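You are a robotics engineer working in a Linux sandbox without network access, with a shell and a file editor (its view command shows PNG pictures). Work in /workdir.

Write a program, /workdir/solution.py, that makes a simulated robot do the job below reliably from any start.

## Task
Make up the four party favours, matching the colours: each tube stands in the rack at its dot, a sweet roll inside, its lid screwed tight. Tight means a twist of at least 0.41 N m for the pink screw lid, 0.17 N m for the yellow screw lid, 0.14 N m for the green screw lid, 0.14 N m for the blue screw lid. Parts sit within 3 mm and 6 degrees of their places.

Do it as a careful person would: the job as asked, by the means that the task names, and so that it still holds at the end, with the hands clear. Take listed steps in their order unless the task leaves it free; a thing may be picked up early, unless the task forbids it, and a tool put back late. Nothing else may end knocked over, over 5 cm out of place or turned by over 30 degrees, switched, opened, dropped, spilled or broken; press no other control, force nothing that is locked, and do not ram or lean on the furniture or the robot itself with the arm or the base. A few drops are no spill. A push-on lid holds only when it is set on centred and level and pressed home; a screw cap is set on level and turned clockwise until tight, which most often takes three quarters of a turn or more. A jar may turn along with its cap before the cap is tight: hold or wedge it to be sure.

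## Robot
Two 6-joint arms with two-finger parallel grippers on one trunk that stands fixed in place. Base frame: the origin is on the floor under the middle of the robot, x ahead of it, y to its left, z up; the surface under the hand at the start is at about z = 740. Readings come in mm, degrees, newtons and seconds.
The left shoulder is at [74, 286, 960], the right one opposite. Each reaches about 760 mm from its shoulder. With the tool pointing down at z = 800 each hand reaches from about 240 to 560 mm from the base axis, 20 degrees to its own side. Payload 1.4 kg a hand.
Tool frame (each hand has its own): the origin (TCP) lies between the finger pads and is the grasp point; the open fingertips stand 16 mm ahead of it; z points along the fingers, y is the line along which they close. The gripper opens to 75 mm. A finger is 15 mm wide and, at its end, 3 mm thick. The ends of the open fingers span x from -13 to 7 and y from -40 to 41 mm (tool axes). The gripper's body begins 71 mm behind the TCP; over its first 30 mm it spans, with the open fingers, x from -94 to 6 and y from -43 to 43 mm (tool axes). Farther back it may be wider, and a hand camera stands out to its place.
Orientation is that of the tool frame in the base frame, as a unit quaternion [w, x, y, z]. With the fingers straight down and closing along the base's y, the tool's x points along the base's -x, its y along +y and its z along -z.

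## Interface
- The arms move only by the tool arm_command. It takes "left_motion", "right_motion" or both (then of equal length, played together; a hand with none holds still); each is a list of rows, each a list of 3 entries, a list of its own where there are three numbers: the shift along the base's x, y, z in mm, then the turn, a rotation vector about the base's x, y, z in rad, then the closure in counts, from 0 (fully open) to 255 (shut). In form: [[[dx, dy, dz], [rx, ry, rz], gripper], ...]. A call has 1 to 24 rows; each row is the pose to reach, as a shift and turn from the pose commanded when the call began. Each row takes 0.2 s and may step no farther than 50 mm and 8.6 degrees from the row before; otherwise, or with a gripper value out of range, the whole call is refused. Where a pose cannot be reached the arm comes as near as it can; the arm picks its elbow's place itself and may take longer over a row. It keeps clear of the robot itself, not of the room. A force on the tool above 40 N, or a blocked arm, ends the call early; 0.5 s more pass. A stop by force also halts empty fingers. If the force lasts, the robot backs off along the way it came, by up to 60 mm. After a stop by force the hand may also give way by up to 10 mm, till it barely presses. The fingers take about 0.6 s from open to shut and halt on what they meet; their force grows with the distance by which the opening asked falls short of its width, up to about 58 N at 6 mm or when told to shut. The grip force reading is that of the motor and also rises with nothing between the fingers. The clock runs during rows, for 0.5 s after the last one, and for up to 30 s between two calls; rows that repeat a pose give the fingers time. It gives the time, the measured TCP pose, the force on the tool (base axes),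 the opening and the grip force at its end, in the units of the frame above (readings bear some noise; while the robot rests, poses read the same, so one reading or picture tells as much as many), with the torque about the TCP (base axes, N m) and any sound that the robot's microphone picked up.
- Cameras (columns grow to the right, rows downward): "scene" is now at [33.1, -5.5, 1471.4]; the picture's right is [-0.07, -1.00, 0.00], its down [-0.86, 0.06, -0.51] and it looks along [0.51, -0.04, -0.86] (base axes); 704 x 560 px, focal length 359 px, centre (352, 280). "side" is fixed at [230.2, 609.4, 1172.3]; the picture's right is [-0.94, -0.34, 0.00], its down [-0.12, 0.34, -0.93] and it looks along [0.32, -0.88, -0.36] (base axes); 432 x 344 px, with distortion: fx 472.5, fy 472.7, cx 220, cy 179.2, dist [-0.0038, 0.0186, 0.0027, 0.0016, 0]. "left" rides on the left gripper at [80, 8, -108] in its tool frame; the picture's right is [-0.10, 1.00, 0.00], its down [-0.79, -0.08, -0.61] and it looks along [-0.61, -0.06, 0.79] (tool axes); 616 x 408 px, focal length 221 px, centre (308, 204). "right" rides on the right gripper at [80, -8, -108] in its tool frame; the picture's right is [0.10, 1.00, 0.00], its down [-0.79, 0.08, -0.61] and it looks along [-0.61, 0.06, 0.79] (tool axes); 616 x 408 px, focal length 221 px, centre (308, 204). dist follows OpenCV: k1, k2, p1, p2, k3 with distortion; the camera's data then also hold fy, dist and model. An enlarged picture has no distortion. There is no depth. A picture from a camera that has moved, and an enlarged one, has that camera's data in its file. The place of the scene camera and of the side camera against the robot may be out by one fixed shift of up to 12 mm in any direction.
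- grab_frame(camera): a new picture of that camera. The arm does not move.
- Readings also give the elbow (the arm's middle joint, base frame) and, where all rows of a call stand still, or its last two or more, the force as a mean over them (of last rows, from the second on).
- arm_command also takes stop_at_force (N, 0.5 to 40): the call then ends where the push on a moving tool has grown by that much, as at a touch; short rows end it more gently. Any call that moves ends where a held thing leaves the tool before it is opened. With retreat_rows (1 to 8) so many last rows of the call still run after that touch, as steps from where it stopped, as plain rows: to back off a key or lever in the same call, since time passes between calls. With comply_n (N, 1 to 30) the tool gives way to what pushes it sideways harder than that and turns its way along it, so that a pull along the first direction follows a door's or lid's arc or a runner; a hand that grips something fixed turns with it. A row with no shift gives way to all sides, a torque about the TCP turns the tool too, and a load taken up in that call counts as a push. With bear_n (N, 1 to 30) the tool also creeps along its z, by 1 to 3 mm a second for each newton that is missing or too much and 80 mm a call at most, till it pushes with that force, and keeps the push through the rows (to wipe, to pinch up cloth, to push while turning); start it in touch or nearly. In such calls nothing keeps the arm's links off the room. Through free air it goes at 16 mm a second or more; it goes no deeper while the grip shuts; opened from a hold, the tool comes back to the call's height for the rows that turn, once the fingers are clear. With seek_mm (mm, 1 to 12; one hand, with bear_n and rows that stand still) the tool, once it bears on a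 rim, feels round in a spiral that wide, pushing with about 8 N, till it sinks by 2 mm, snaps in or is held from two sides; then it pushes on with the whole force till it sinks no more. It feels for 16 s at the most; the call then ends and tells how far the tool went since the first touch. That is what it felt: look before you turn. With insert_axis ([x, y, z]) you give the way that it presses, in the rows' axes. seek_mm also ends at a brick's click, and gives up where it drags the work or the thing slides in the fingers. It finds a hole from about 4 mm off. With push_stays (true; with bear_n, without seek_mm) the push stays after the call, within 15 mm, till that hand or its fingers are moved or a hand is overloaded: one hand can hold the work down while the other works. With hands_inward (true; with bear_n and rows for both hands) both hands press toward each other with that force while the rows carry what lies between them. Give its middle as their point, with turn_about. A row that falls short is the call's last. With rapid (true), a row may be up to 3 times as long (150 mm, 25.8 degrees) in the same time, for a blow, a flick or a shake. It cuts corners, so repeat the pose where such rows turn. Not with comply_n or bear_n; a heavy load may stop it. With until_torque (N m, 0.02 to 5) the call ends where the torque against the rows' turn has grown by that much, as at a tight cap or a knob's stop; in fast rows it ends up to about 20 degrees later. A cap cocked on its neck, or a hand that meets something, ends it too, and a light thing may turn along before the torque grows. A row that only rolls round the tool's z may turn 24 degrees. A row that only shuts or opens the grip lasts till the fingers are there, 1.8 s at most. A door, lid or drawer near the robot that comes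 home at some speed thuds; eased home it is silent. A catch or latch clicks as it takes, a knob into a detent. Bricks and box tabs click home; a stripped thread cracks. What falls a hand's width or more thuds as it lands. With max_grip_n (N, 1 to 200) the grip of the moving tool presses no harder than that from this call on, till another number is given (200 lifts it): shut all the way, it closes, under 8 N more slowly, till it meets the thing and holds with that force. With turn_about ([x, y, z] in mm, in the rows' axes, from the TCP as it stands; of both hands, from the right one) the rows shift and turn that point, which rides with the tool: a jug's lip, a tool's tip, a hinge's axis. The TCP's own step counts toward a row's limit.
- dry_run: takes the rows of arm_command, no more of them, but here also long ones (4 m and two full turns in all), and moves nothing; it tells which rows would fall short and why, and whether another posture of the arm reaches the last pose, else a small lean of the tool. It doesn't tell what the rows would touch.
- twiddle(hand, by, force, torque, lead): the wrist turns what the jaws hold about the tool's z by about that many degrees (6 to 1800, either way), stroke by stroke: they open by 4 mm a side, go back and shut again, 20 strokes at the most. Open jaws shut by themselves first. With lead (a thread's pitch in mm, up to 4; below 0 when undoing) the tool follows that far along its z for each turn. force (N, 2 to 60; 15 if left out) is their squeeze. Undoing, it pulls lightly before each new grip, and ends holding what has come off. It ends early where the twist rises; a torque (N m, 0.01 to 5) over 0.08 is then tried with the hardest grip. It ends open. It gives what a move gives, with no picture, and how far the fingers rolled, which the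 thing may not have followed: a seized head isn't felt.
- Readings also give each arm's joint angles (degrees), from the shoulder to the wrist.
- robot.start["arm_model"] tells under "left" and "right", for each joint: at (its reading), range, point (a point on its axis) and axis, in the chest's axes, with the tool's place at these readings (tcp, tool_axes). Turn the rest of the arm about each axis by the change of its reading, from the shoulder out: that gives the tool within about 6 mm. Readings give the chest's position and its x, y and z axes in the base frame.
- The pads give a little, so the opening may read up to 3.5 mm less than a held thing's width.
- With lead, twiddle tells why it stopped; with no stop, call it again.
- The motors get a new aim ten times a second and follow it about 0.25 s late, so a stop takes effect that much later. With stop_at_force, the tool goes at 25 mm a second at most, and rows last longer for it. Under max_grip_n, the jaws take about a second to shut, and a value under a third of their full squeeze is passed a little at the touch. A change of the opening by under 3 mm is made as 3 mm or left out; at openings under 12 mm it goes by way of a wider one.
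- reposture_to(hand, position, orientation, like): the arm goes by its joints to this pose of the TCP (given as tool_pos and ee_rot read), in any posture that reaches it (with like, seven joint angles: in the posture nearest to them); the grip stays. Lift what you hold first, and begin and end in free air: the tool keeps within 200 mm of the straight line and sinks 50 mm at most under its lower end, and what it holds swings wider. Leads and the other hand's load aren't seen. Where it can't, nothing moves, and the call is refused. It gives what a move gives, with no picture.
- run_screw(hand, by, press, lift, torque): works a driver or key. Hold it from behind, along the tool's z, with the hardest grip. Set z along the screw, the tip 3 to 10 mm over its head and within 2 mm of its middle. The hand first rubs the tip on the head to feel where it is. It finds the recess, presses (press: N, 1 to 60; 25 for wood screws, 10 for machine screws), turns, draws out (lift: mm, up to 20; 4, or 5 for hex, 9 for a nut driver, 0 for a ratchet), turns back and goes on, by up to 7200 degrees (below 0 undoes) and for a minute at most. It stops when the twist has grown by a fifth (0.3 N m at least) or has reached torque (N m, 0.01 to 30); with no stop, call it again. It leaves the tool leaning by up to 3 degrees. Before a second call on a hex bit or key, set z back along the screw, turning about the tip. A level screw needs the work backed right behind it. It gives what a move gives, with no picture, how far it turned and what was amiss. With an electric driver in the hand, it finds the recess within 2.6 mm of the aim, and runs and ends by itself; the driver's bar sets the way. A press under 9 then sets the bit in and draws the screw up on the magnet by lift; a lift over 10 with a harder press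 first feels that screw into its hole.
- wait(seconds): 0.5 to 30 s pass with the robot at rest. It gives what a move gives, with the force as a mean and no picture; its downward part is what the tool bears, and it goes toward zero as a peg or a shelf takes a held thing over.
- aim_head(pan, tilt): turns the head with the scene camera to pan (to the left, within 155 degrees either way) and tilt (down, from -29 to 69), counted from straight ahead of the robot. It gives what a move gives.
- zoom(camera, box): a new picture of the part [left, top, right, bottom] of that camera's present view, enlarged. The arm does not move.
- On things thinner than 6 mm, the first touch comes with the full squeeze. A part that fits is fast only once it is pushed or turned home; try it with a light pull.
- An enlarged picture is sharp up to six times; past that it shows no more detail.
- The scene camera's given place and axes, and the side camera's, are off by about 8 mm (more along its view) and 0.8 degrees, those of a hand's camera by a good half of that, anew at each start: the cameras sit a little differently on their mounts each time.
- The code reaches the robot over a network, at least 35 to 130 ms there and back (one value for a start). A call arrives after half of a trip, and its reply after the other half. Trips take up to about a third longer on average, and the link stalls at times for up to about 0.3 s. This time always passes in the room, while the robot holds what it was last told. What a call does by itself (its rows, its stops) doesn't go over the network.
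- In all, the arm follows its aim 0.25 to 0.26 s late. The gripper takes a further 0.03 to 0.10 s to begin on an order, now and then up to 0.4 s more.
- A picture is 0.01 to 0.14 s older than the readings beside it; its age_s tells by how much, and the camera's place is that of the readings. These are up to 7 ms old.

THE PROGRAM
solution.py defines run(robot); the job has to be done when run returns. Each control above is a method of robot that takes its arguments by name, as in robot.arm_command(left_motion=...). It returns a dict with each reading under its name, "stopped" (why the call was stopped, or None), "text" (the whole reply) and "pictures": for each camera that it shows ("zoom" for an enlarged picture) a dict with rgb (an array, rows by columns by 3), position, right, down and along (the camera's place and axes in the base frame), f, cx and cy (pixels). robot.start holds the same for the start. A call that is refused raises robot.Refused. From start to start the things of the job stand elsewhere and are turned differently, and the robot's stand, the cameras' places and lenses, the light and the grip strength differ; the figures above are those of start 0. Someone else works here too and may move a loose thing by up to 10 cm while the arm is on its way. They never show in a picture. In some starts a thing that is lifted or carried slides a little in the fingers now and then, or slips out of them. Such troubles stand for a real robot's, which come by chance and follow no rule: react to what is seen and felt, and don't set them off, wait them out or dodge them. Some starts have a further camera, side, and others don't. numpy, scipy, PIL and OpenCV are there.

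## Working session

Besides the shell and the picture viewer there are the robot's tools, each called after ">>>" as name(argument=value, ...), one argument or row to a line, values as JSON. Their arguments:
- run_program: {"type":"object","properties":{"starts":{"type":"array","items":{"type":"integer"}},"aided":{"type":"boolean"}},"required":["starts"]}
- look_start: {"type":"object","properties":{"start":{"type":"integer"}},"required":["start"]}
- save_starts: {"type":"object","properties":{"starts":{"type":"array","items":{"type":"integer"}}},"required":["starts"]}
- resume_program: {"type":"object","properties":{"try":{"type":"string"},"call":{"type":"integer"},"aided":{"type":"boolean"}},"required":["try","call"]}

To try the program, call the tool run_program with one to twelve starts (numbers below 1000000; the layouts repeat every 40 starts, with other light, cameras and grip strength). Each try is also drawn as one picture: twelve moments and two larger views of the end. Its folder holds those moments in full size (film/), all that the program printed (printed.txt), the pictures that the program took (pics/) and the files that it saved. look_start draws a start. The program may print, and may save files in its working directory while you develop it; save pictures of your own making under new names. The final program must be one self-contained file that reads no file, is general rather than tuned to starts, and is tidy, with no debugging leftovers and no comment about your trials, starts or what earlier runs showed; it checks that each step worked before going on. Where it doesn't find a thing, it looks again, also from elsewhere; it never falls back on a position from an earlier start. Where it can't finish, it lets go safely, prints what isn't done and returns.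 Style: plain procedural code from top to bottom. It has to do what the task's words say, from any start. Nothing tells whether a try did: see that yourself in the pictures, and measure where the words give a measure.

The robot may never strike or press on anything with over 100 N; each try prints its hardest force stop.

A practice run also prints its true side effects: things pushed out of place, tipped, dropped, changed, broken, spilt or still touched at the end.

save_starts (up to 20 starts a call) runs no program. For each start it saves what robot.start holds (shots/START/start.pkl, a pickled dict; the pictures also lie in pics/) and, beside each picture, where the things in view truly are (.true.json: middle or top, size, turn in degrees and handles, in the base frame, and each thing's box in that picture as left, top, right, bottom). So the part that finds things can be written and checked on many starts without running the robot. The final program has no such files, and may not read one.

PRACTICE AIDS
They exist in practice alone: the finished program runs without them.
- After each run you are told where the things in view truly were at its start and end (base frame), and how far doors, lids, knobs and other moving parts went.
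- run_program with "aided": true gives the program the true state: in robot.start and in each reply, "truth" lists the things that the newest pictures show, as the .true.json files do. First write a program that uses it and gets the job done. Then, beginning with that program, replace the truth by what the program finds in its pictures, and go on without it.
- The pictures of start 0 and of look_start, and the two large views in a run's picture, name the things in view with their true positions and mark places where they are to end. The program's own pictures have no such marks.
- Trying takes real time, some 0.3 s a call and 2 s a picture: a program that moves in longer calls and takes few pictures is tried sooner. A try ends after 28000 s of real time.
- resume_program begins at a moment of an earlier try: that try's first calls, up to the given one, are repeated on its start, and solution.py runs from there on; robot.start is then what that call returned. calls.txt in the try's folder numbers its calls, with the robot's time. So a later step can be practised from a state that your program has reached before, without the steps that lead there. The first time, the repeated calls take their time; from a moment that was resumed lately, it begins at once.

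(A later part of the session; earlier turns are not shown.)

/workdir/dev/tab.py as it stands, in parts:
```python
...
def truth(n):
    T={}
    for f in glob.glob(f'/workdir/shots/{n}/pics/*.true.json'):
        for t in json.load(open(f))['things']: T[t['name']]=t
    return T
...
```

View /workdir/dev/m.png

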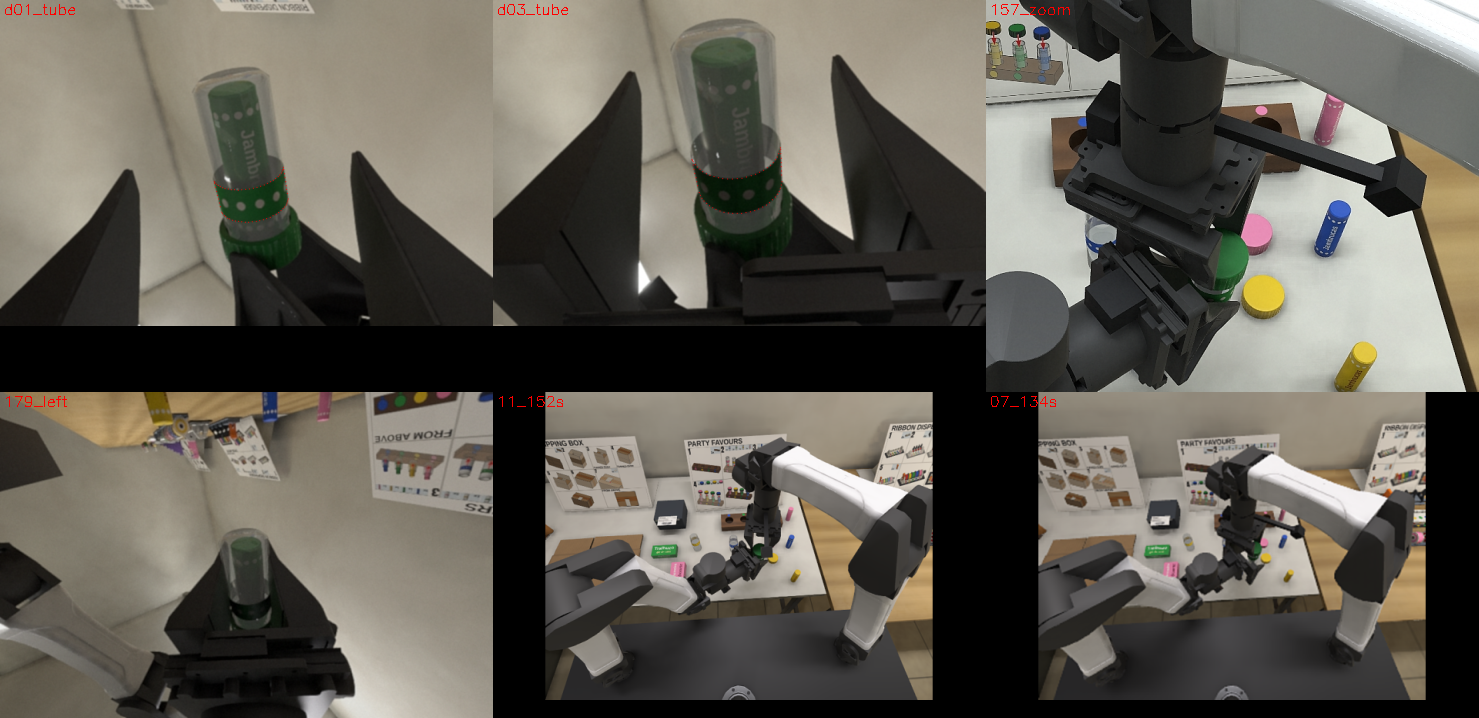

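```bash
cd /workdir && ls dev runs && cat dev/base.py dev/vis0.py dev/vis1.py
```

```text
dev:
base.py
bundle.py
col.py
dims.py
e1.py
e2.py
e3.py
e4.py
e5.py
e6.py
e7.py
exp_lib.py
exp_lib2.py
fing.py
fing2.py
kin.py
m.png
m2.png
mont.py
runs
shots
t1.py
tab.py
v2.py
vis0.py
vis1.py

runs:
002_start1
004_start0
005_start0
006_start0
007_start0
008_start0
009_start0
010_start0
011_start0
import math, pickle
import cv2
import numpy as np
from scipy.optimize import least_squares
from scipy.spatial.transform import Rotation as Rot

SIDE = {'left': 1, 'right': -1}
LOW = np.array([-148, -88, 2, -88, 2, -118.0])
HIGH = np.array([173, 118, 175, 88, 178, 118.0])
UP = np.array([0, 0, 1.0])

def rot(axis, deg):
    a = np.asarray(axis, float)
    return Rot.from_rotvec(a / np.linalg.norm(a) * math.radians(deg)).as_matrix()

DOWN = np.diag([-1.0, 1, -1])
def attitude(yaw, tilt):
    """Tool axes: heading `yaw`, fingers leaning forward from straight down by `tilt`."""
    return rot(UP, yaw) @ rot([0, 1, 0], -tilt) @ DOWN

def fk(hand, q):
    s = SIDE[hand]
    Y = [0, 1, 0]
    R1 = rot(UP, -s * q[0]); R2 = R1 @ rot(Y, q[1]); R3 = R2 @ rot(Y, q[2] - 90); R4 = R3 @ rot(Y, q[3])
    R6 = R4 @ rot(UP, s * (q[4] - 90)) @ rot([1, 0, 0], -s * q[5]) @ rot(Y, 90)
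    sh = np.array([60, 300.0 * s, 960]) + R1 @ [20, 0, 0]
    el = sh + R2 @ [0, 0, 264]; w4 = el + R3 @ [245, 0, 60]; w5 = w4 + R4 @ [74, 0, 0]
    return w5 + R6 @ [44, 0, 166.4], R6, (sh, el, w4, w5)

def ik(hand, p, R):
    s = SIDE[hand]
    w = np.asarray(p, float) - R @ [44, 0, 166.4] - [60, 300.0 * s, 960]
    az = math.degrees(math.atan2(w[1], w[0]))
    M = rot(UP, -az) @ R @ rot([0, 1, 0], -90)
    pitch = math.atan2(-M[2, 0], M[0, 0])
    swing = math.asin(np.clip(M[1, 0], -1, 1))
    roll = math.atan2(-M[1, 2], M[1, 1])
    r = math.hypot(w[0], w[1]) - 20 - 74 * math.cos(pitch)
    h = w[2] + 74 * math.sin(pitch)
    d = math.hypot(r, h); a, b = 264.0, math.hypot(245, 60)
    if not 100 < d < a + b:
        return None
    q2 = 90 - math.degrees(math.atan2(h, r) + math.acos((a * a + d * d - b * b) / (2 * a * d)))
    q3 = 180 - math.degrees(math.acos((a * a + b * b - d * d) / (2 * a * b))) + math.degrees(math.atan2(60, 245))
    q4 = math.degrees(pitch) - q2 - q3 + 90
    return np.array([-s * az, q2, q3, q4, 90 + s * math.degrees(swing), -s * math.degrees(roll)])

def pose_of(r, hand):
    w, x, y, z = r[hand + '_ee_rot']
    return np.array(r[hand + '_tool_pos'], float), Rot.from_quat([x, y, z, w]).as_matrix()

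def joints_of(r, hand):
    return np.delete(np.array(r[hand + '_joint angles'], float), 2)

COLOURS = ('pink', 'yellow', 'green', 'blue')
HUE = {'pink': (332, 26, 0.17), 'yellow': (52, 13, 0.42), 'green': (130, 30, 0.22), 'blue': (224, 22, 0.30)}

def unit(v):
    return np.asarray(v, float) / np.linalg.norm(v)

def project(cam, P):
    d = np.asarray(P, float) - cam['position']
    depth = np.maximum(d @ cam['along'], 1.0)
    return np.stack([cam['f'] * (d @ cam['right']) / depth + cam['cx'] - 0.5, cam['f'] * (d @ cam['down']) / depth + cam['cy'] - 0.5], -1)

def balanced(cam):
    if 'hsv' not in cam:
        im = cam['rgb'].astype(np.float32)
        low, high = im.min(2), im.max(2)
        pale = high - low < 0.25 * high
        pale &= low >= np.percentile(low[pale], 60)
        white = np.median(im[pale], 0)
        cam['img'] = cv2.GaussianBlur(im * (200 / white), (0, 0), 0.8)
        cam['hsv'] = cv2.cvtColor(cam['img'] / 200, cv2.COLOR_RGB2HSV)
    return cam['hsv']

def tint(cam, colour):
    if colour not in cam:
        h, s, v = cv2.split(balanced(cam))
        hue, span, sat = HUE[colour]
        cam[colour] = np.clip((span - np.abs((h - hue + 180) % 360 - 180)) / 4, 0, 1) * np.clip((s - sat) / 0.1 + 0.5, 0, 1) * np.clip((v - 0.12) / 0.08, 0, 1)
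    return cam[colour]

def sample(im, u):
    u = u.astype(np.float32)
    return cv2.remap(im, u[..., 0], u[..., 1], cv2.INTER_LINEAR, borderMode=cv2.BORDER_REPLICATE)

def outline(eye, c, a, r, lo, hi, solid=True, n=28):
    """Edge points of a cylinder (axis a through c, from lo to hi along it): ring angle, height, outward direction, kind."""
    d = eye - c
    h = d @ a
    e1 = unit(d - h * a + 1e-6); e2 = np.cross(a, e1)
    lim = math.acos(min(r / max(d @ e1, 1e-6), 1.0))
    near = np.linspace(-lim, lim, n + 2)[1:-1]; far = np.linspace(lim, 2 * math.pi - lim, n + 2)[1:-1]
    rows = []
    for height, sign in ((lo, -1), (hi, 1)):
        if solid and (h - height) * sign > 0:
            rows += [(p, height, 0, 0) for p in far] + [(p, height, 0, 3) for p in near]
        else:
            rows += [(p, height, sign, 1) for p in near]
    m = n // 4 if hi - lo < 30 else n * 2 // 3
    for s in (-1, 1):
        rows += [(s * lim, z, 0, 2) for z in np.linspace(lo, hi, m + 2)[1:-1]]
    phi, z, sign, kind = np.array(rows).T
    radial = np.cos(phi)[:, None] * e1 + np.sin(phi)[:, None] * e2
    pts = c + r * radial + z[:, None] * a
    tangent = np.where(kind[:, None] == 2, a, np.cross(a, radial))
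    out = np.where(kind[:, None] == 1, sign[:, None] * a, radial)
    return pts, tangent, out, kind

def normals(cam, pts, tangent, out):
    u = project(cam, pts)
    t = project(cam, pts + 0.1 * tangent) - u
    nrm = np.stack([t[:, 1], -t[:, 0]], 1) / (np.linalg.norm(t, axis=1, keepdims=True) + 1e-9)
    nrm *= np.where(((project(cam, pts + 0.1 * out) - u) * nrm).sum(1) < 0, -1, 1)[:, None]
    return u, nrm

def edges(cam, u, nrm, reach, mask=None):
    """Offset along each normal to the strongest edge, and its strength."""
    t = np.arange(-reach - 1, reach + 1.01, 0.5)
    line = u[:, None] + t[None, :, None] * nrm[:, None]
    if mask is None:
        v = sample(cam['img'], line)
        g = np.linalg.norm(v[:, 2:] - v[:, :-2], axis=2) / 40
    else:
        v = sample(mask, line)
        g = np.maximum(v[:, :-2] - v[:, 2:], 0) * 3
    t = t[1:-1]
    k = np.clip((g * np.exp(-0.5 * (t / reach) ** 2)).argmax(1), 1, len(t) - 2)
    i = np.arange(len(u))
    a, b, c = g[i, k - 1], g[i, k], g[i, k + 1]
    off = t[k] + 0.5 * np.clip(0.5 * (a - c) / np.minimum(a - 2 * b + c, -1e-6), -1, 1)
    H, W = cam['rgb'].shape[:2]
    ok = (u > 2).all(1) & (u < [W - 3, H - 3]).all(1) & (np.abs(off) < reach - 0.3)
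    return off, np.where(ok, np.minimum(b, 1), 0)

SHAPE = {'lid': (20.3, 0.0, 17.6), 'roll': (10.5, 0.5, 75.0), 'tube': (17.2, 46.0, 64.0)}

def descend(cam, x, model, plan, prior, loose):
    """Fit the parameters x so that the model's edge points fall on the picture's edges."""
    x = np.array(x, float); x0 = x.copy()
    for reach, mask in plan:
        view, pts, tangent, out, use = model(x, mask is None)
        u, nrm = normals(view, pts, tangent, out)
        off, w = edges(cam, u, nrm, reach, mask)
        w = w * use
        if mask is None:
            w = w * (sample(loose, (u - 2.5 * nrm)[None])[0] > 0.4)
        J = np.zeros((len(u), len(x)))
        for j in range(len(x)):
            v, p = model(x + 1e-3 * np.eye(len(x))[j], mask is None)[:2]
            if len(p) == len(u):
                J[:, j] = ((project(v, p) - u) * nrm).sum(1) / 1e-3
        step = np.zeros(len(x))
        for scale in (0.6, 0.3, 0.15):
            s = max(reach * scale, 0.35)
            W = w ** 2 / (s * s + (off - J @ step) ** 2)
            step = np.linalg.solve(J.T @ (W[:, None] * J) + np.diag(prior ** -2.0), J.T @ (W * off) - (x - x0) * prior ** -2.0)
        x += step
    good = (w > 0.15) & (np.abs(off - J @ step) < 0.9)
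    return x, good[use > 0].mean()

def fit(cam, kind, colour, c, a, lean=4.0, reach=12):
    r, lo, hi = SHAPE[kind]
    mid = (lo + hi) / 2
    e1 = unit(np.cross(a, cam['right'] + 0.3 * cam['down'])); e2 = np.cross(a, e1)
    def lay(x):
        axis = unit(a + math.radians(x[3]) * e1 + math.radians(x[4]) * e2)
        return c + mid * a + x[:3] - mid * axis, axis
    def model(x, fine):
        pts, tangent, out, k = outline(cam['position'], *lay(x), r, lo, hi, kind != 'tube')
        return cam, pts, tangent, out, 1.0 * (k != 3)
    mask = tint(cam, colour)
    plan = [(reach, mask), (reach, mask), (reach * 0.6, mask), (4, mask), (2.5, None), (2, None), (2, None)]
    x, quality = descend(cam, np.zeros(5), model, plan, np.array([20, 20, 20, lean, lean]), mask)
    return *lay(x), quality

def silhouette(cam, kind, c, a):
    r, lo, hi = SHAPE[kind]
    pts, _, _, k = outline(cam['position'], c, a, r, lo, hi, kind != 'tube', 12)
    u = project(cam, pts)
    if kind == 'tube':
        return np.vstack([u[:12], u[23:11:-1]])
    return cv2.convexHull(u.astype(np.float32))[:, 0]

def spot(cam, kind, colour, c, a, within):
    """Slide the thing's silhouette over the picture; returns its best place and the match."""
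    mask = tint(cam, colour)
    poly = silhouette(cam, kind, c, a)
    depth = (c + a * sum(SHAPE[kind][1:]) / 2 - cam['position']) @ cam['along']
    px = cam['f'] / depth
    k = min(1.0, 1.0 / px)
    rim = max(2, int(4 * px * k)); far = int(within * px * k) + 1
    corner = np.floor(poly.min(0) * k) - rim - 1
    w, h = (poly.max(0) * k - corner + rim + 2).astype(int)
    inside = cv2.fillPoly(np.zeros((h, w), np.uint8), [np.round((poly * k - corner) * 8).astype(np.int32)], 1, shift=3)
    ring = cv2.dilate(inside, np.ones((2 * rim + 1,) * 2, np.uint8)) - inside
    template = (inside / inside.sum() - 0.7 * ring / ring.sum()).astype(np.float32)
    window = cv2.warpAffine(cv2.blur(mask, (int(1 / k),) * 2), np.array([[k, 0, far - corner[0]], [0, k, far - corner[1]]]), (w + 2 * far, h + 2 * far))
    _, best, _, at = cv2.minMaxLoc(cv2.matchTemplate(window, template, cv2.TM_CCORR))
    du = (np.array(at) - far) / k / px
    return c + du[0] * cam['right'] + du[1] * cam['down'], best

def finger_edges(gap):
    lines = [([8.0, 0, 14.2], [-6.5, 0, 14.9], 5, -1), ([-6.5, 0, 14.9], [-33, 0, -22], 14, -1), ([7, 1.4, 16], [7, 6.4, -11], 12, 1), ([7, 6.5, -13], [7, 12, -26], 6, 1)]
    rows = []
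    for s in (-1, 1):
        for a, b, n, side in lines:
            a, b = (np.array([a, b]) + [0, gap / 2, 0]) * [1, s, 1]
            rows += [(a + t * (b - a), unit(b - a), [0, s * side, 0]) for t in np.linspace(0, 1, n + 2)[1:-1]]
    return np.array(rows).transpose(1, 0, 2)

def mounted(hand, p, R, x=np.zeros(6)):
    s = SIDE[hand]
    axes = R @ Rot.from_rotvec(np.radians(x[3:])).as_matrix() @ np.array([[-0.0973 * s, 0.9953, 0], [-0.7870, -0.0770 * s, -0.6121], [-0.6092, -0.0594 * s, 0.7908]]).T
    return {'position': p + R @ (np.array([80, 7.75 * s, -108]) + x[:3]), 'right': axes[:, 0], 'down': axes[:, 1], 'along': axes[:, 2]}

def fit_mount(hand, pic, gap):
    v = balanced(pic)[..., 2]
    dark = np.clip((0.4 - v) / 0.12, 0, 1).astype(np.float32)
    pts, tangent, out = finger_edges(gap)
    def model(x, fine):
        return {**pic, **mounted(hand, np.zeros(3), np.eye(3), x)}, pts, tangent, out, np.ones(len(pts))
    plan = [(r, dark) for r in (50, 50, 30, 20, 10, 5)] + [(3, None), (2, None), (2, None)]
    return descend(pic, np.zeros(6), model, plan, np.array([5, 5, 6, 0.1, 0.1, 0.1]), dark)
```

```bash
cd /workdir && cat dev/exp_lib.py dev/exp_lib2.py dev/tab.py dev/mont.py; ls shots/0 shots/0/pics; cat shots/0/pics/000_scene.true.json | head -c 5000
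```

```text
S = {}
LOG = []
def note(r, tag=''):
    if 'left_tool_pos' in r: S['r'] = r
    LOG.append((tag, {k: v for k, v in r.items()}))
    return r
def show(r, hand, tag=''):
    p, R = pose_of(r, hand)
    print(tag, r['clock'], hand[0], p, np.degrees(R[:2, 2]).round(1), 'j6', joints_of(r, hand)[5], 'F', r[hand + '_wrist_force'], 'T', r[hand + '_wrist_torque'], 'gap', r[hand + '_finger_gap'], r[hand + '_grasp_force'], r['stopped'] or '', *[(k,v) for k,v in r.items() if k not in S['keys'] and k not in ('truth',)])
GRIP = {'left': 0, 'right': 0}
def move(hand, p, R=None, grip=None, step=25, turn=6, hold=1, tag='', **kw):
    if grip is not None: GRIP[hand] = grip
    for k in range(6):
        p0, R0 = pose_of(S['r'], hand)
        if R is None: R = R0
        d = np.array(p, float) - p0; v = Rot.from_matrix(R @ R0.T).as_rotvec()
        n = max(1, int(math.ceil(max(np.linalg.norm(d) / step, np.degrees(np.linalg.norm(v)) / turn))))
        m = min(n, 24 - hold)
        rows = [[list(d * (i + 1) / n), list(v * (i + 1) / n), GRIP[hand]] for i in range(m)]
        rows += [rows[-1]] * (hold if m == n else 0)
        r = note(S['robot'].arm_command(**{hand + '_motion': rows}, **kw), tag)
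        if m == n or r['stopped']: break
    show(r, hand, tag)
    return r
def rel(hand, d=(0, 0, 0), v=(0, 0, 0), n=1, hold=1, grip=None, tag='', **kw):
    if grip is not None: GRIP[hand] = grip
    rows = [[list(np.array(d, float) * (i + 1) / n), list(np.radians(v) * (i + 1) / n), GRIP[hand]] for i in range(n)]
    r = note(S['robot'].arm_command(**{hand + '_motion': rows + [rows[-1]] * hold}, **kw), tag)
    show(r, hand, tag)
    return r
def pic(cam, box=None, tag=''):
    r = S['robot'].zoom(camera=cam, box=[float(b) for b in box]) if box is not None else S['robot'].grab_frame(camera=cam)
    r['cam'] = cam; r['readings'] = {k: v for k, v in S['r'].items() if k != 'pictures'}
    note(r, tag)
    return list(r['pictures'].values())[0]
def proj(c, P):
    d = np.asarray(P, float) - c['position']
    return np.stack([c['f'] * (d @ c['right']) / (d @ c['along']) + c['cx'], c['f'] * (d @ c['down']) / (d @ c['along']) + c['cy']], -1)
def begin(robot):
    S['robot'] = robot; note(robot.start, 'start'); S['keys'] = set(robot.start) | {"left joints allow a turn about the tool's z of", "right joints allow a turn about the tool's z of"}
    np.set_printoptions(precision=2, suppress=True, linewidth=200)
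def end():
    pickle.dump(LOG, open('log.pkl', 'wb'))

MOUNT = {}
def calibrate(hand):
    c = pic(hand, [178, 110, 438, 282], tag='cal')
    MOUNT[hand], q = fit_mount(hand, dict(c), S['r'][hand + '_finger_gap'])
    print('mount', hand, MOUNT[hand], q)
def look(hand, P, half, tag=''):
    p, R = pose_of(S['r'], hand)
    cam = {**mounted(hand, p, R, MOUNT[hand]), 'f': 220.8, 'cx': 308, 'cy': 204}
    h = min(half * cam['f'] / ((P - cam['position']) @ cam['along']), 204); w = h * 616 / 408
    u = np.clip(project(cam, P), [w, h], [616 - w, 408 - h])
    c = pic(hand, [u[0] - w, u[1] - h, u[0] + w, u[1] + h], tag=tag)
    return {**c, **mounted(hand, p, R, MOUNT[hand])}
NDRAW = [0]
def draw(cam, items, tag):
    im = cv2.resize(cam['rgb'][:, :, ::-1], None, fx=2, fy=2)
    for kind, c, a in items:
        for u in project(cam, outline(cam['position'], c, a, *SHAPE[kind], kind != 'tube')[0]): cv2.circle(im, tuple(int(v) for v in u * 2 + 1), 1, (0, 0, 255), -1)
    NDRAW[0] += 1; cv2.imwrite('d%02d_%s.png' % (NDRAW[0], tag), im)
def see(hand, kind, colour, c, a=UP, within=30, half=65, cam=None):
    cam = cam or look(hand, c + a * sum(SHAPE[kind][1:]) / 2, half, tag=kind)
    c1, m = spot(cam, kind, colour, c, a, within)
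    c2, a2, q = fit(cam, kind, colour, c1, a)
    p, R = pose_of(S['r'], hand)
    print('  see', kind, colour, 'match %.2f q %.2f' % (m, q), c2, 'lean', np.degrees(a2[:2]), 'in tool', R.T @ (c2 - p), np.degrees(R.T @ a2)[:2])
    draw(cam, [(kind, c2, a2)], kind)
    return c2, a2
def onto(a, b):
    v = np.cross(a, b)
    return Rot.from_rotvec(v / (np.linalg.norm(v) + 1e-12) * math.atan2(np.linalg.norm(v), a @ b)).as_matrix()
def true(name):
    for tag, r in reversed(LOG):
        for t in r.get('truth', []):
            if t['name'] == name: return t
def foot(name):
    t = true(name); return np.array([*t['centre'][:2], t['foot_top_z'][0]])
def tell(*names):
    for n in names:
        t = true(n); print('  TRUE', n, t['centre'], 'yaw', t['yaw'], 'tilt', t['tilt'], t['foot_top_z'])
def settle(hand, p, R, tol=0.7, **kw):
    for i in range(3):
        move(hand, p, R, **kw)
        p1, R1 = pose_of(S['r'], hand)
        if np.linalg.norm(p1 - p) < tol and np.degrees(Rot.from_matrix(R @ R1.T).magnitude()) < 0.5: break
def held(hand, kind, colour, c, a):
    c, a = see(hand, kind, colour, c, a, within=10, half=50 if kind != 'lid' else 35)
    p, R = pose_of(S['r'], hand)
    return R.T @ (c - p), R.T @ a
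def counts(gap): return int(round(255 * (1 - gap / 75)))
import pickle, json, glob, numpy as np
def truth(n):
    T={}
    for f in glob.glob(f'/workdir/shots/{n}/pics/*.true.json'):
        for t in json.load(open(f))['things']: T[t['name']]=t
    return T
if __name__=='__main__':
  for n in range(40):
    s=pickle.load(open(f'shots/{n}/start.pkl','rb'))
    T=truth(n)
    p=s['pictures']
    r=T.get('brown favour rack')
    print(n,'cams',list(p),'scene',p['scene']['position'],p['scene']['f'],p['left']['f'],'head',s['head pan, tilt'],'L',s['left_tool_pos'],'R',s['right_tool_pos'],'chest',s['chest position'])
    print('    rack',r and (r['centre'],r['size'],r['yaw']), 'others',[k for k in T if not any(w in k for w in ('tube','roll','screw lid','rack'))])
    for w in ('banded tube','sweet roll','screw lid'):
        print('    ',w,[(k.split()[0],[int(x) for x in v['centre']]) for k,v in T.items() if w in k], {tuple(v['size']) for k,v in T.items() if w in k})
import sys, cv2, numpy as np
# usage: mont.py cols scale files...
cols=int(sys.argv[1]); sc=float(sys.argv[2]); ims=[]
for f in sys.argv[3:]:
    im=cv2.imread(f); 
    im=cv2.resize(im,None,fx=sc*616/im.shape[1],fy=sc*616/im.shape[1],interpolation=cv2.INTER_AREA)
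    cv2.putText(im,f.split('/')[-1][:-4],(3,14),0,0.5,(0,0,255),1); ims.append(im)
rows=[]
for i in range(0,len(ims),cols):
    r=ims[i:i+cols]; H=max(a.shape[0] for a in r); W=max(a.shape[1] for a in ims)
    r=[np.pad(a,((0,H-a.shape[0]),(0,W-a.shape[1]),(0,0))) for a in r]
    r+= [np.zeros_like(r[0])]*(cols-len(r)); rows.append(np.hstack(r))
cv2.imwrite('/workdir/dev/m.png',np.vstack(rows))
shots/0:
pics
start.pkl

shots/0/pics:
000_left.json
000_left.png
000_left.true.json
000_right.json
000_right.png
000_right.true.json
000_scene.json
000_scene.png
000_scene.true.json
000_side.json
000_side.png
000_side.true.json
{"time_s": 0.0, "things": [{"name": "brown favour rack", "centre": [595.0, -96.0, 757.0], "size": [270.0, 72.0, 34.0], "yaw": 91.0, "tilt": 0, "foot_top_z": [740.0, 774.0], "box": [319, 216, 432, 252]}, {"name": "pink banded tube", "centre": [327.0, 106.0, 785.0], "size": [34.0, 34.0, 90.0], "yaw": 101.0, "tilt": 0, "foot_top_z": [740.0, 830.0], "box": [281, 319, 299, 351]}, {"name": "pink sweet roll", "centre": [605.0, -267.0, 778.0], "size": [21.0, 21.0, 76.0], "yaw": 60.0, "tilt": 0, "foot_top_z": [740.0, 816.0], "box": [436, 209, 451, 235]}, {"name": "yellow banded tube", "centre": [477.0, 143.0, 785.0], "size": [34.0, 34.0, 90.0], "yaw": 129.0, "tilt": 0, "foot_top_z": [740.0, 830.0]}, {"name": "yellow sweet roll", "centre": [310.0, -232.0, 778.0], "size": [21.0, 21.0, 76.0], "yaw": 10.0, "tilt": 0, "foot_top_z": [740.0, 816.0], "box": [445, 323, 465, 346]}, {"name": "green banded tube", "centre": [342.0, 38.0, 785.0], "size": [34.0, 34.0, 90.0], "yaw": 70.0, "tilt": 0, "foot_top_z": [740.0, 830.0], "box": [311, 310, 331, 342]}, {"name": "green sweet roll", "centre": [514.0, -242.0, 778.0], "size": [21.0, 21.0, 76.0], "yaw": 5.0, "tilt": 0, "foot_top_z":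 [740.0, 816.0], "box": [433, 240, 449, 266]}, {"name": "blue banded tube", "centre": [459.0, -10.0, 785.0], "size": [34.0, 34.0, 90.0], "yaw": 56.0, "tilt": 0, "foot_top_z": [740.0, 830.0], "box": [343, 262, 350, 293]}, {"name": "blue sweet roll", "centre": [460.0, -240.0, 778.0], "size": [21.0, 21.0, 76.0], "yaw": 9.0, "tilt": 0, "foot_top_z": [740.0, 816.0], "box": [436, 259, 453, 285]}, {"name": "pink screw lid", "centre": [478.0, -166.0, 749.0], "size": [41.0, 41.0, 18.0], "yaw": -42.0, "tilt": 0, "foot_top_z": [740.0, 758.0], "box": [399, 265, 418, 284]}, {"name": "yellow screw lid", "centre": [404.0, -166.0, 749.0], "size": [41.0, 41.0, 18.0], "yaw": -87.0, "tilt": 0, "foot_top_z": [740.0, 758.0], "box": [404, 293, 423, 313]}, {"name": "green screw lid", "centre": [400.0, -228.0, 749.0], "size": [41.0, 41.0, 18.0], "yaw": 175.0, "tilt": 0, "foot_top_z": [740.0, 758.0], "box": [431, 293, 451, 312]}, {"name": "blue screw lid", "centre": [352.0, -48.0, 749.0], "size": [41.0, 41.0, 18.0], "yaw": -69.0, "tilt": 0, "foot_top_z": [740.0, 758.0], "box": [353, 317, 372, 338]}, {"name": "pink soap box", "centre": [358.0, 210.0, 756.0], "size": [52.0, 86.0, 32.0], "yaw": -90.0, "tilt": 0, "foot_top_z": [740.0, 772.0], "box": [224, 309, 257, 353]}, {"name": "blue yo-yo box", "centre": [343.0, 305.0, 758.0], "size": [56.0, 56.0, 36.0], "yaw": -90.0, "tilt": 0, "foot_top_z": [740.0, 776.0], "box": [175, 323, 213, 356]}, {"name": "green crayon box", "centre": [463.0, 275.0, 753.0], "size": [98.0, 48.0, 26.0], "yaw": -90.0, "tilt": 0, "foot_top_z": [740.0, 766.0], "box": [192, 277, 241, 303]}]}
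```

View /workdir/start0/pics/000_scene.png

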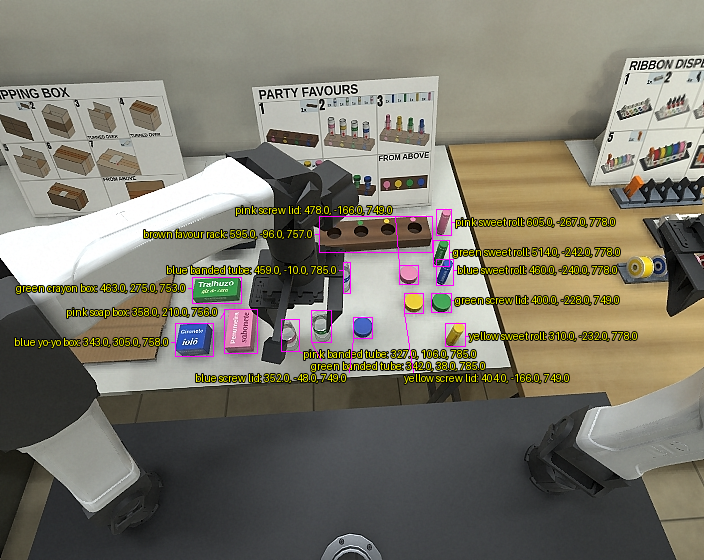

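View /workdir/start0/pics/000_side.png

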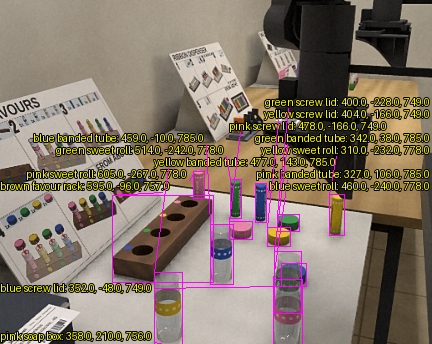

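```bash
cd /workdir && cat dev/e6.py dev/e7.py; ls runs/011_start0 runs/011_start0/pics | head -40; ls runs/002_start1/pics; ls runs/004_start0/pics
```

```text
def both():
    a, b = true('green screw lid'), true('green banded tube')
    print('  REL', (a['yaw'] - b['yaw']) % 360, 'lid', a['centre'], a['yaw'], a['tilt'], 'tube', b['centre'], b['yaw'], b['tilt'], 'roll', true('green sweet roll')['centre'])
def run(robot):
    begin(robot)
    H = 'right'
    MOUNT[H] = np.array([-3.31, 2.64, 0.83, -0.12, -0.02, 0.04])
    GRIP[H] = 255
    show(note(robot.wait(seconds=1)), H, 'wait')
    rel(H, tag='still')
    rel(H, [0, 0, 2], tag='up2')
    rel(H, grip=counts(52), tag='open')
    rel(H, [0, 0, 2], tag='up2')
    p, R = pose_of(S['r'], H)
    rel(H, v=-R[:, 2] * 90, n=9, hold=1, tag='back')
    rel(H, v=-R[:, 2] * 90, n=9, hold=1, tag='back')
    p, R = pose_of(S['r'], H)
    c, a = see(H, 'lid', 'green', p + R @ [0, 0, 20], half=40)
    move(H, c + a * 20, R)
    rel(H, grip=255, max_grip_n=45, tag='grip'); pic(H); both()
    for i in range(6):
        p, R = pose_of(S['r'], H)
        r = rel(H, v=R[:, 2] * 30, n=3, hold=0, bear_n=20, tag='turn')
        pic(H); both()
    end()
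def both():
    a, b = true('green screw lid'), true('green banded tube')
    print('  REL', (a['yaw'] - b['yaw']) % 360, 'lid', a['centre'], a['yaw'], a['tilt'], 'tube', b['centre'], b['yaw'], b['tilt'], 'roll', true('green sweet roll')['centre'])
def run(robot):
    begin(robot)
    H = 'right'
    MOUNT[H] = np.array([-3.31, 2.64, 0.83, -0.12, -0.02, 0.04])
    GRIP[H] = 255
    rel(H, [0, 0, 14], n=3, tag='relieve')
    p, R = pose_of(S['r'], H)
    move(H, p + [0, 0, 60], R)
    R = onto(UP, [0.03, 0, 1]) @ attitude(60, 0)
    move(H, [320, -90, 930], R)
    move(H, [320, -90, 990], R)
    pic(H); both()
    move('left', [300, 200, 1000], attitude(-30, 20))
    calibrate('left')
    RL = attitude(-56, 85)
    G = np.array([320, -90, 990 - 72.0])
    print(ik('left', G, RL), ik('left', G - 80 * RL[:, 2], RL))
    move('left', G - 100 * RL[:, 2] + [0, 0, 40], RL)
    move('left', G - 70 * RL[:, 2], RL)
    c, a = see('left', 'tube', 'green', G - [0, 0, 24], half=80)
    RL2 = onto(UP, a) @ RL
    move('left', c + 24 * a - 25 * RL2[:, 2], RL2)
    c, a = see('left', 'tube', 'green', c, a)
    RL2 = onto(UP, a) @ RL
    move('left', c + 24 * a, RL2)
    c, a = see('left', 'tube', 'green', c, a); both()
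    rel('left', grip=255, max_grip_n=40, tag='hold')
    pic('scene', [290, 170, 510, 345]); both()
    for i in range(10):
        p, R = pose_of(S['r'], H)
        r = rel(H, v=R[:, 2] * 7, n=2, hold=2, tag='turn'); print('    L', r['left_wrist_torque'], r['left_wrist_force'])
        pic('left'); both()
    end()
runs/011_start0:
calls.txt
d01_tube.png
d02_tube.png
d03_tube.png
film
film.png
log.pkl
pics
printed.txt
solution.py

runs/011_start0/pics:
144_right.json
144_right.png
147_zoom.json
147_zoom.png
150_zoom.json
150_zoom.png
152_zoom.json
152_zoom.png
155_zoom.json
155_zoom.png
157_zoom.json
157_zoom.png
159_left.json
159_left.png
161_left.json
161_left.png
163_left.json
163_left.png
166_left.json
166_left.png
168_left.json
168_left.png
170_left.json
170_left.png
172_left.json
172_left.png
174_left.json
000_left.json
000_left.png
000_right.json
000_right.png
000_scene.json
000_scene.png
000_side.json
000_side.png
000_left.json
000_left.png
000_right.json
000_right.png
000_scene.json
000_scene.png
000_side.json
000_side.png
002_scene.json
002_scene.png
003_zoom.json
003_zoom.png
004_zoom.json
004_zoom.png
005_zoom.json
005_zoom.png
006_zoom.json
006_zoom.png
007_zoom.json
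007_zoom.png
```

```bash
cd /workdir && cat runs/004_start0/calls.txt | head -20; python3 dev/mont.py 2 1.1 runs/004_start0/pics/002_scene.png runs/004_start0/pics/003_zoom.png runs/004_start0/pics/004_zoom.png runs/004_start0/pics/005_zoom.png; cat runs/004_start0/pics/003_zoom.json; python3 - <<'E'
import sys; sys.path.insert(0,'dev')
from tab import truth
for n in (0,1,2,3,5,8):
    T=truth(n)
    print(n,[(k,v['centre'],v['size'],v['yaw']) for k,v in T.items() if not any(w in k for w in ('tube','roll','screw lid'))])
E
```

```text
1 3.0 s arm_command
2 3.0 s grab_frame
3 3.1 s zoom
4 3.1 s zoom
5 3.2 s zoom
6 3.2 s zoom
7 3.3 s zoom
{"position": [33.1, -5.5, 1471.4], "right": [-0.0686, -0.9976, 0.0], "down": [-0.8556, 0.0589, -0.5143], "along": [0.5131, -0.0353, -0.8576], "f": 1297.2, "cx": 368.2, "cy": 785.4, "age_s": 0.05}0 [('brown favour rack', [595.0, -96.0, 757.0], [270.0, 72.0, 34.0], 91.0), ('pink soap box', [358.0, 210.0, 756.0], [52.0, 86.0, 32.0], -90.0), ('blue yo-yo box', [343.0, 305.0, 758.0], [56.0, 56.0, 36.0], -90.0), ('green crayon box', [463.0, 275.0, 753.0], [98.0, 48.0, 26.0], -90.0)]
1 [('brown favour rack', [599.0, 26.0, 757.0], [270.0, 72.0, 34.0], -93.0), ('pink soap box', [408.0, 310.0, 756.0], [52.0, 86.0, 32.0], -90.0), ('blue yo-yo box', [393.0, 405.0, 758.0], [56.0, 56.0, 36.0], -90.0), ('green crayon box', [513.0, 375.0, 753.0], [98.0, 48.0, 26.0], -90.0)]
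2 [('brown favour rack', [626.0, 9.0, 757.0], [270.0, 72.0, 34.0], -87.0), ('pink soap box', [408.0, 310.0, 756.0], [52.0, 86.0, 32.0], -90.0), ('blue yo-yo box', [393.0, 405.0, 758.0], [56.0, 56.0, 36.0], -90.0), ('yellow ribbon spool', [500.0, -592.0, 771.0], [49.0, 49.0, 22.0], 176.0)]
3 [('brown favour rack', [596.0, -64.0, 757.0], [270.0, 72.0, 34.0], -99.0), ('pink soap box', [358.0, 260.0, 756.0], [52.0, 86.0, 32.0], -90.0), ('yellow ribbon spool', [450.0, -642.0, 771.0], [49.0, 49.0, 22.0], 176.0), ('blue yo-yo box', [343.0, 355.0, 758.0], [56.0, 56.0, 36.0], -90.0)]Traceback (most recent call last):
  File "<stdin>", line 5, in <module>
KeyError: 'size'
```

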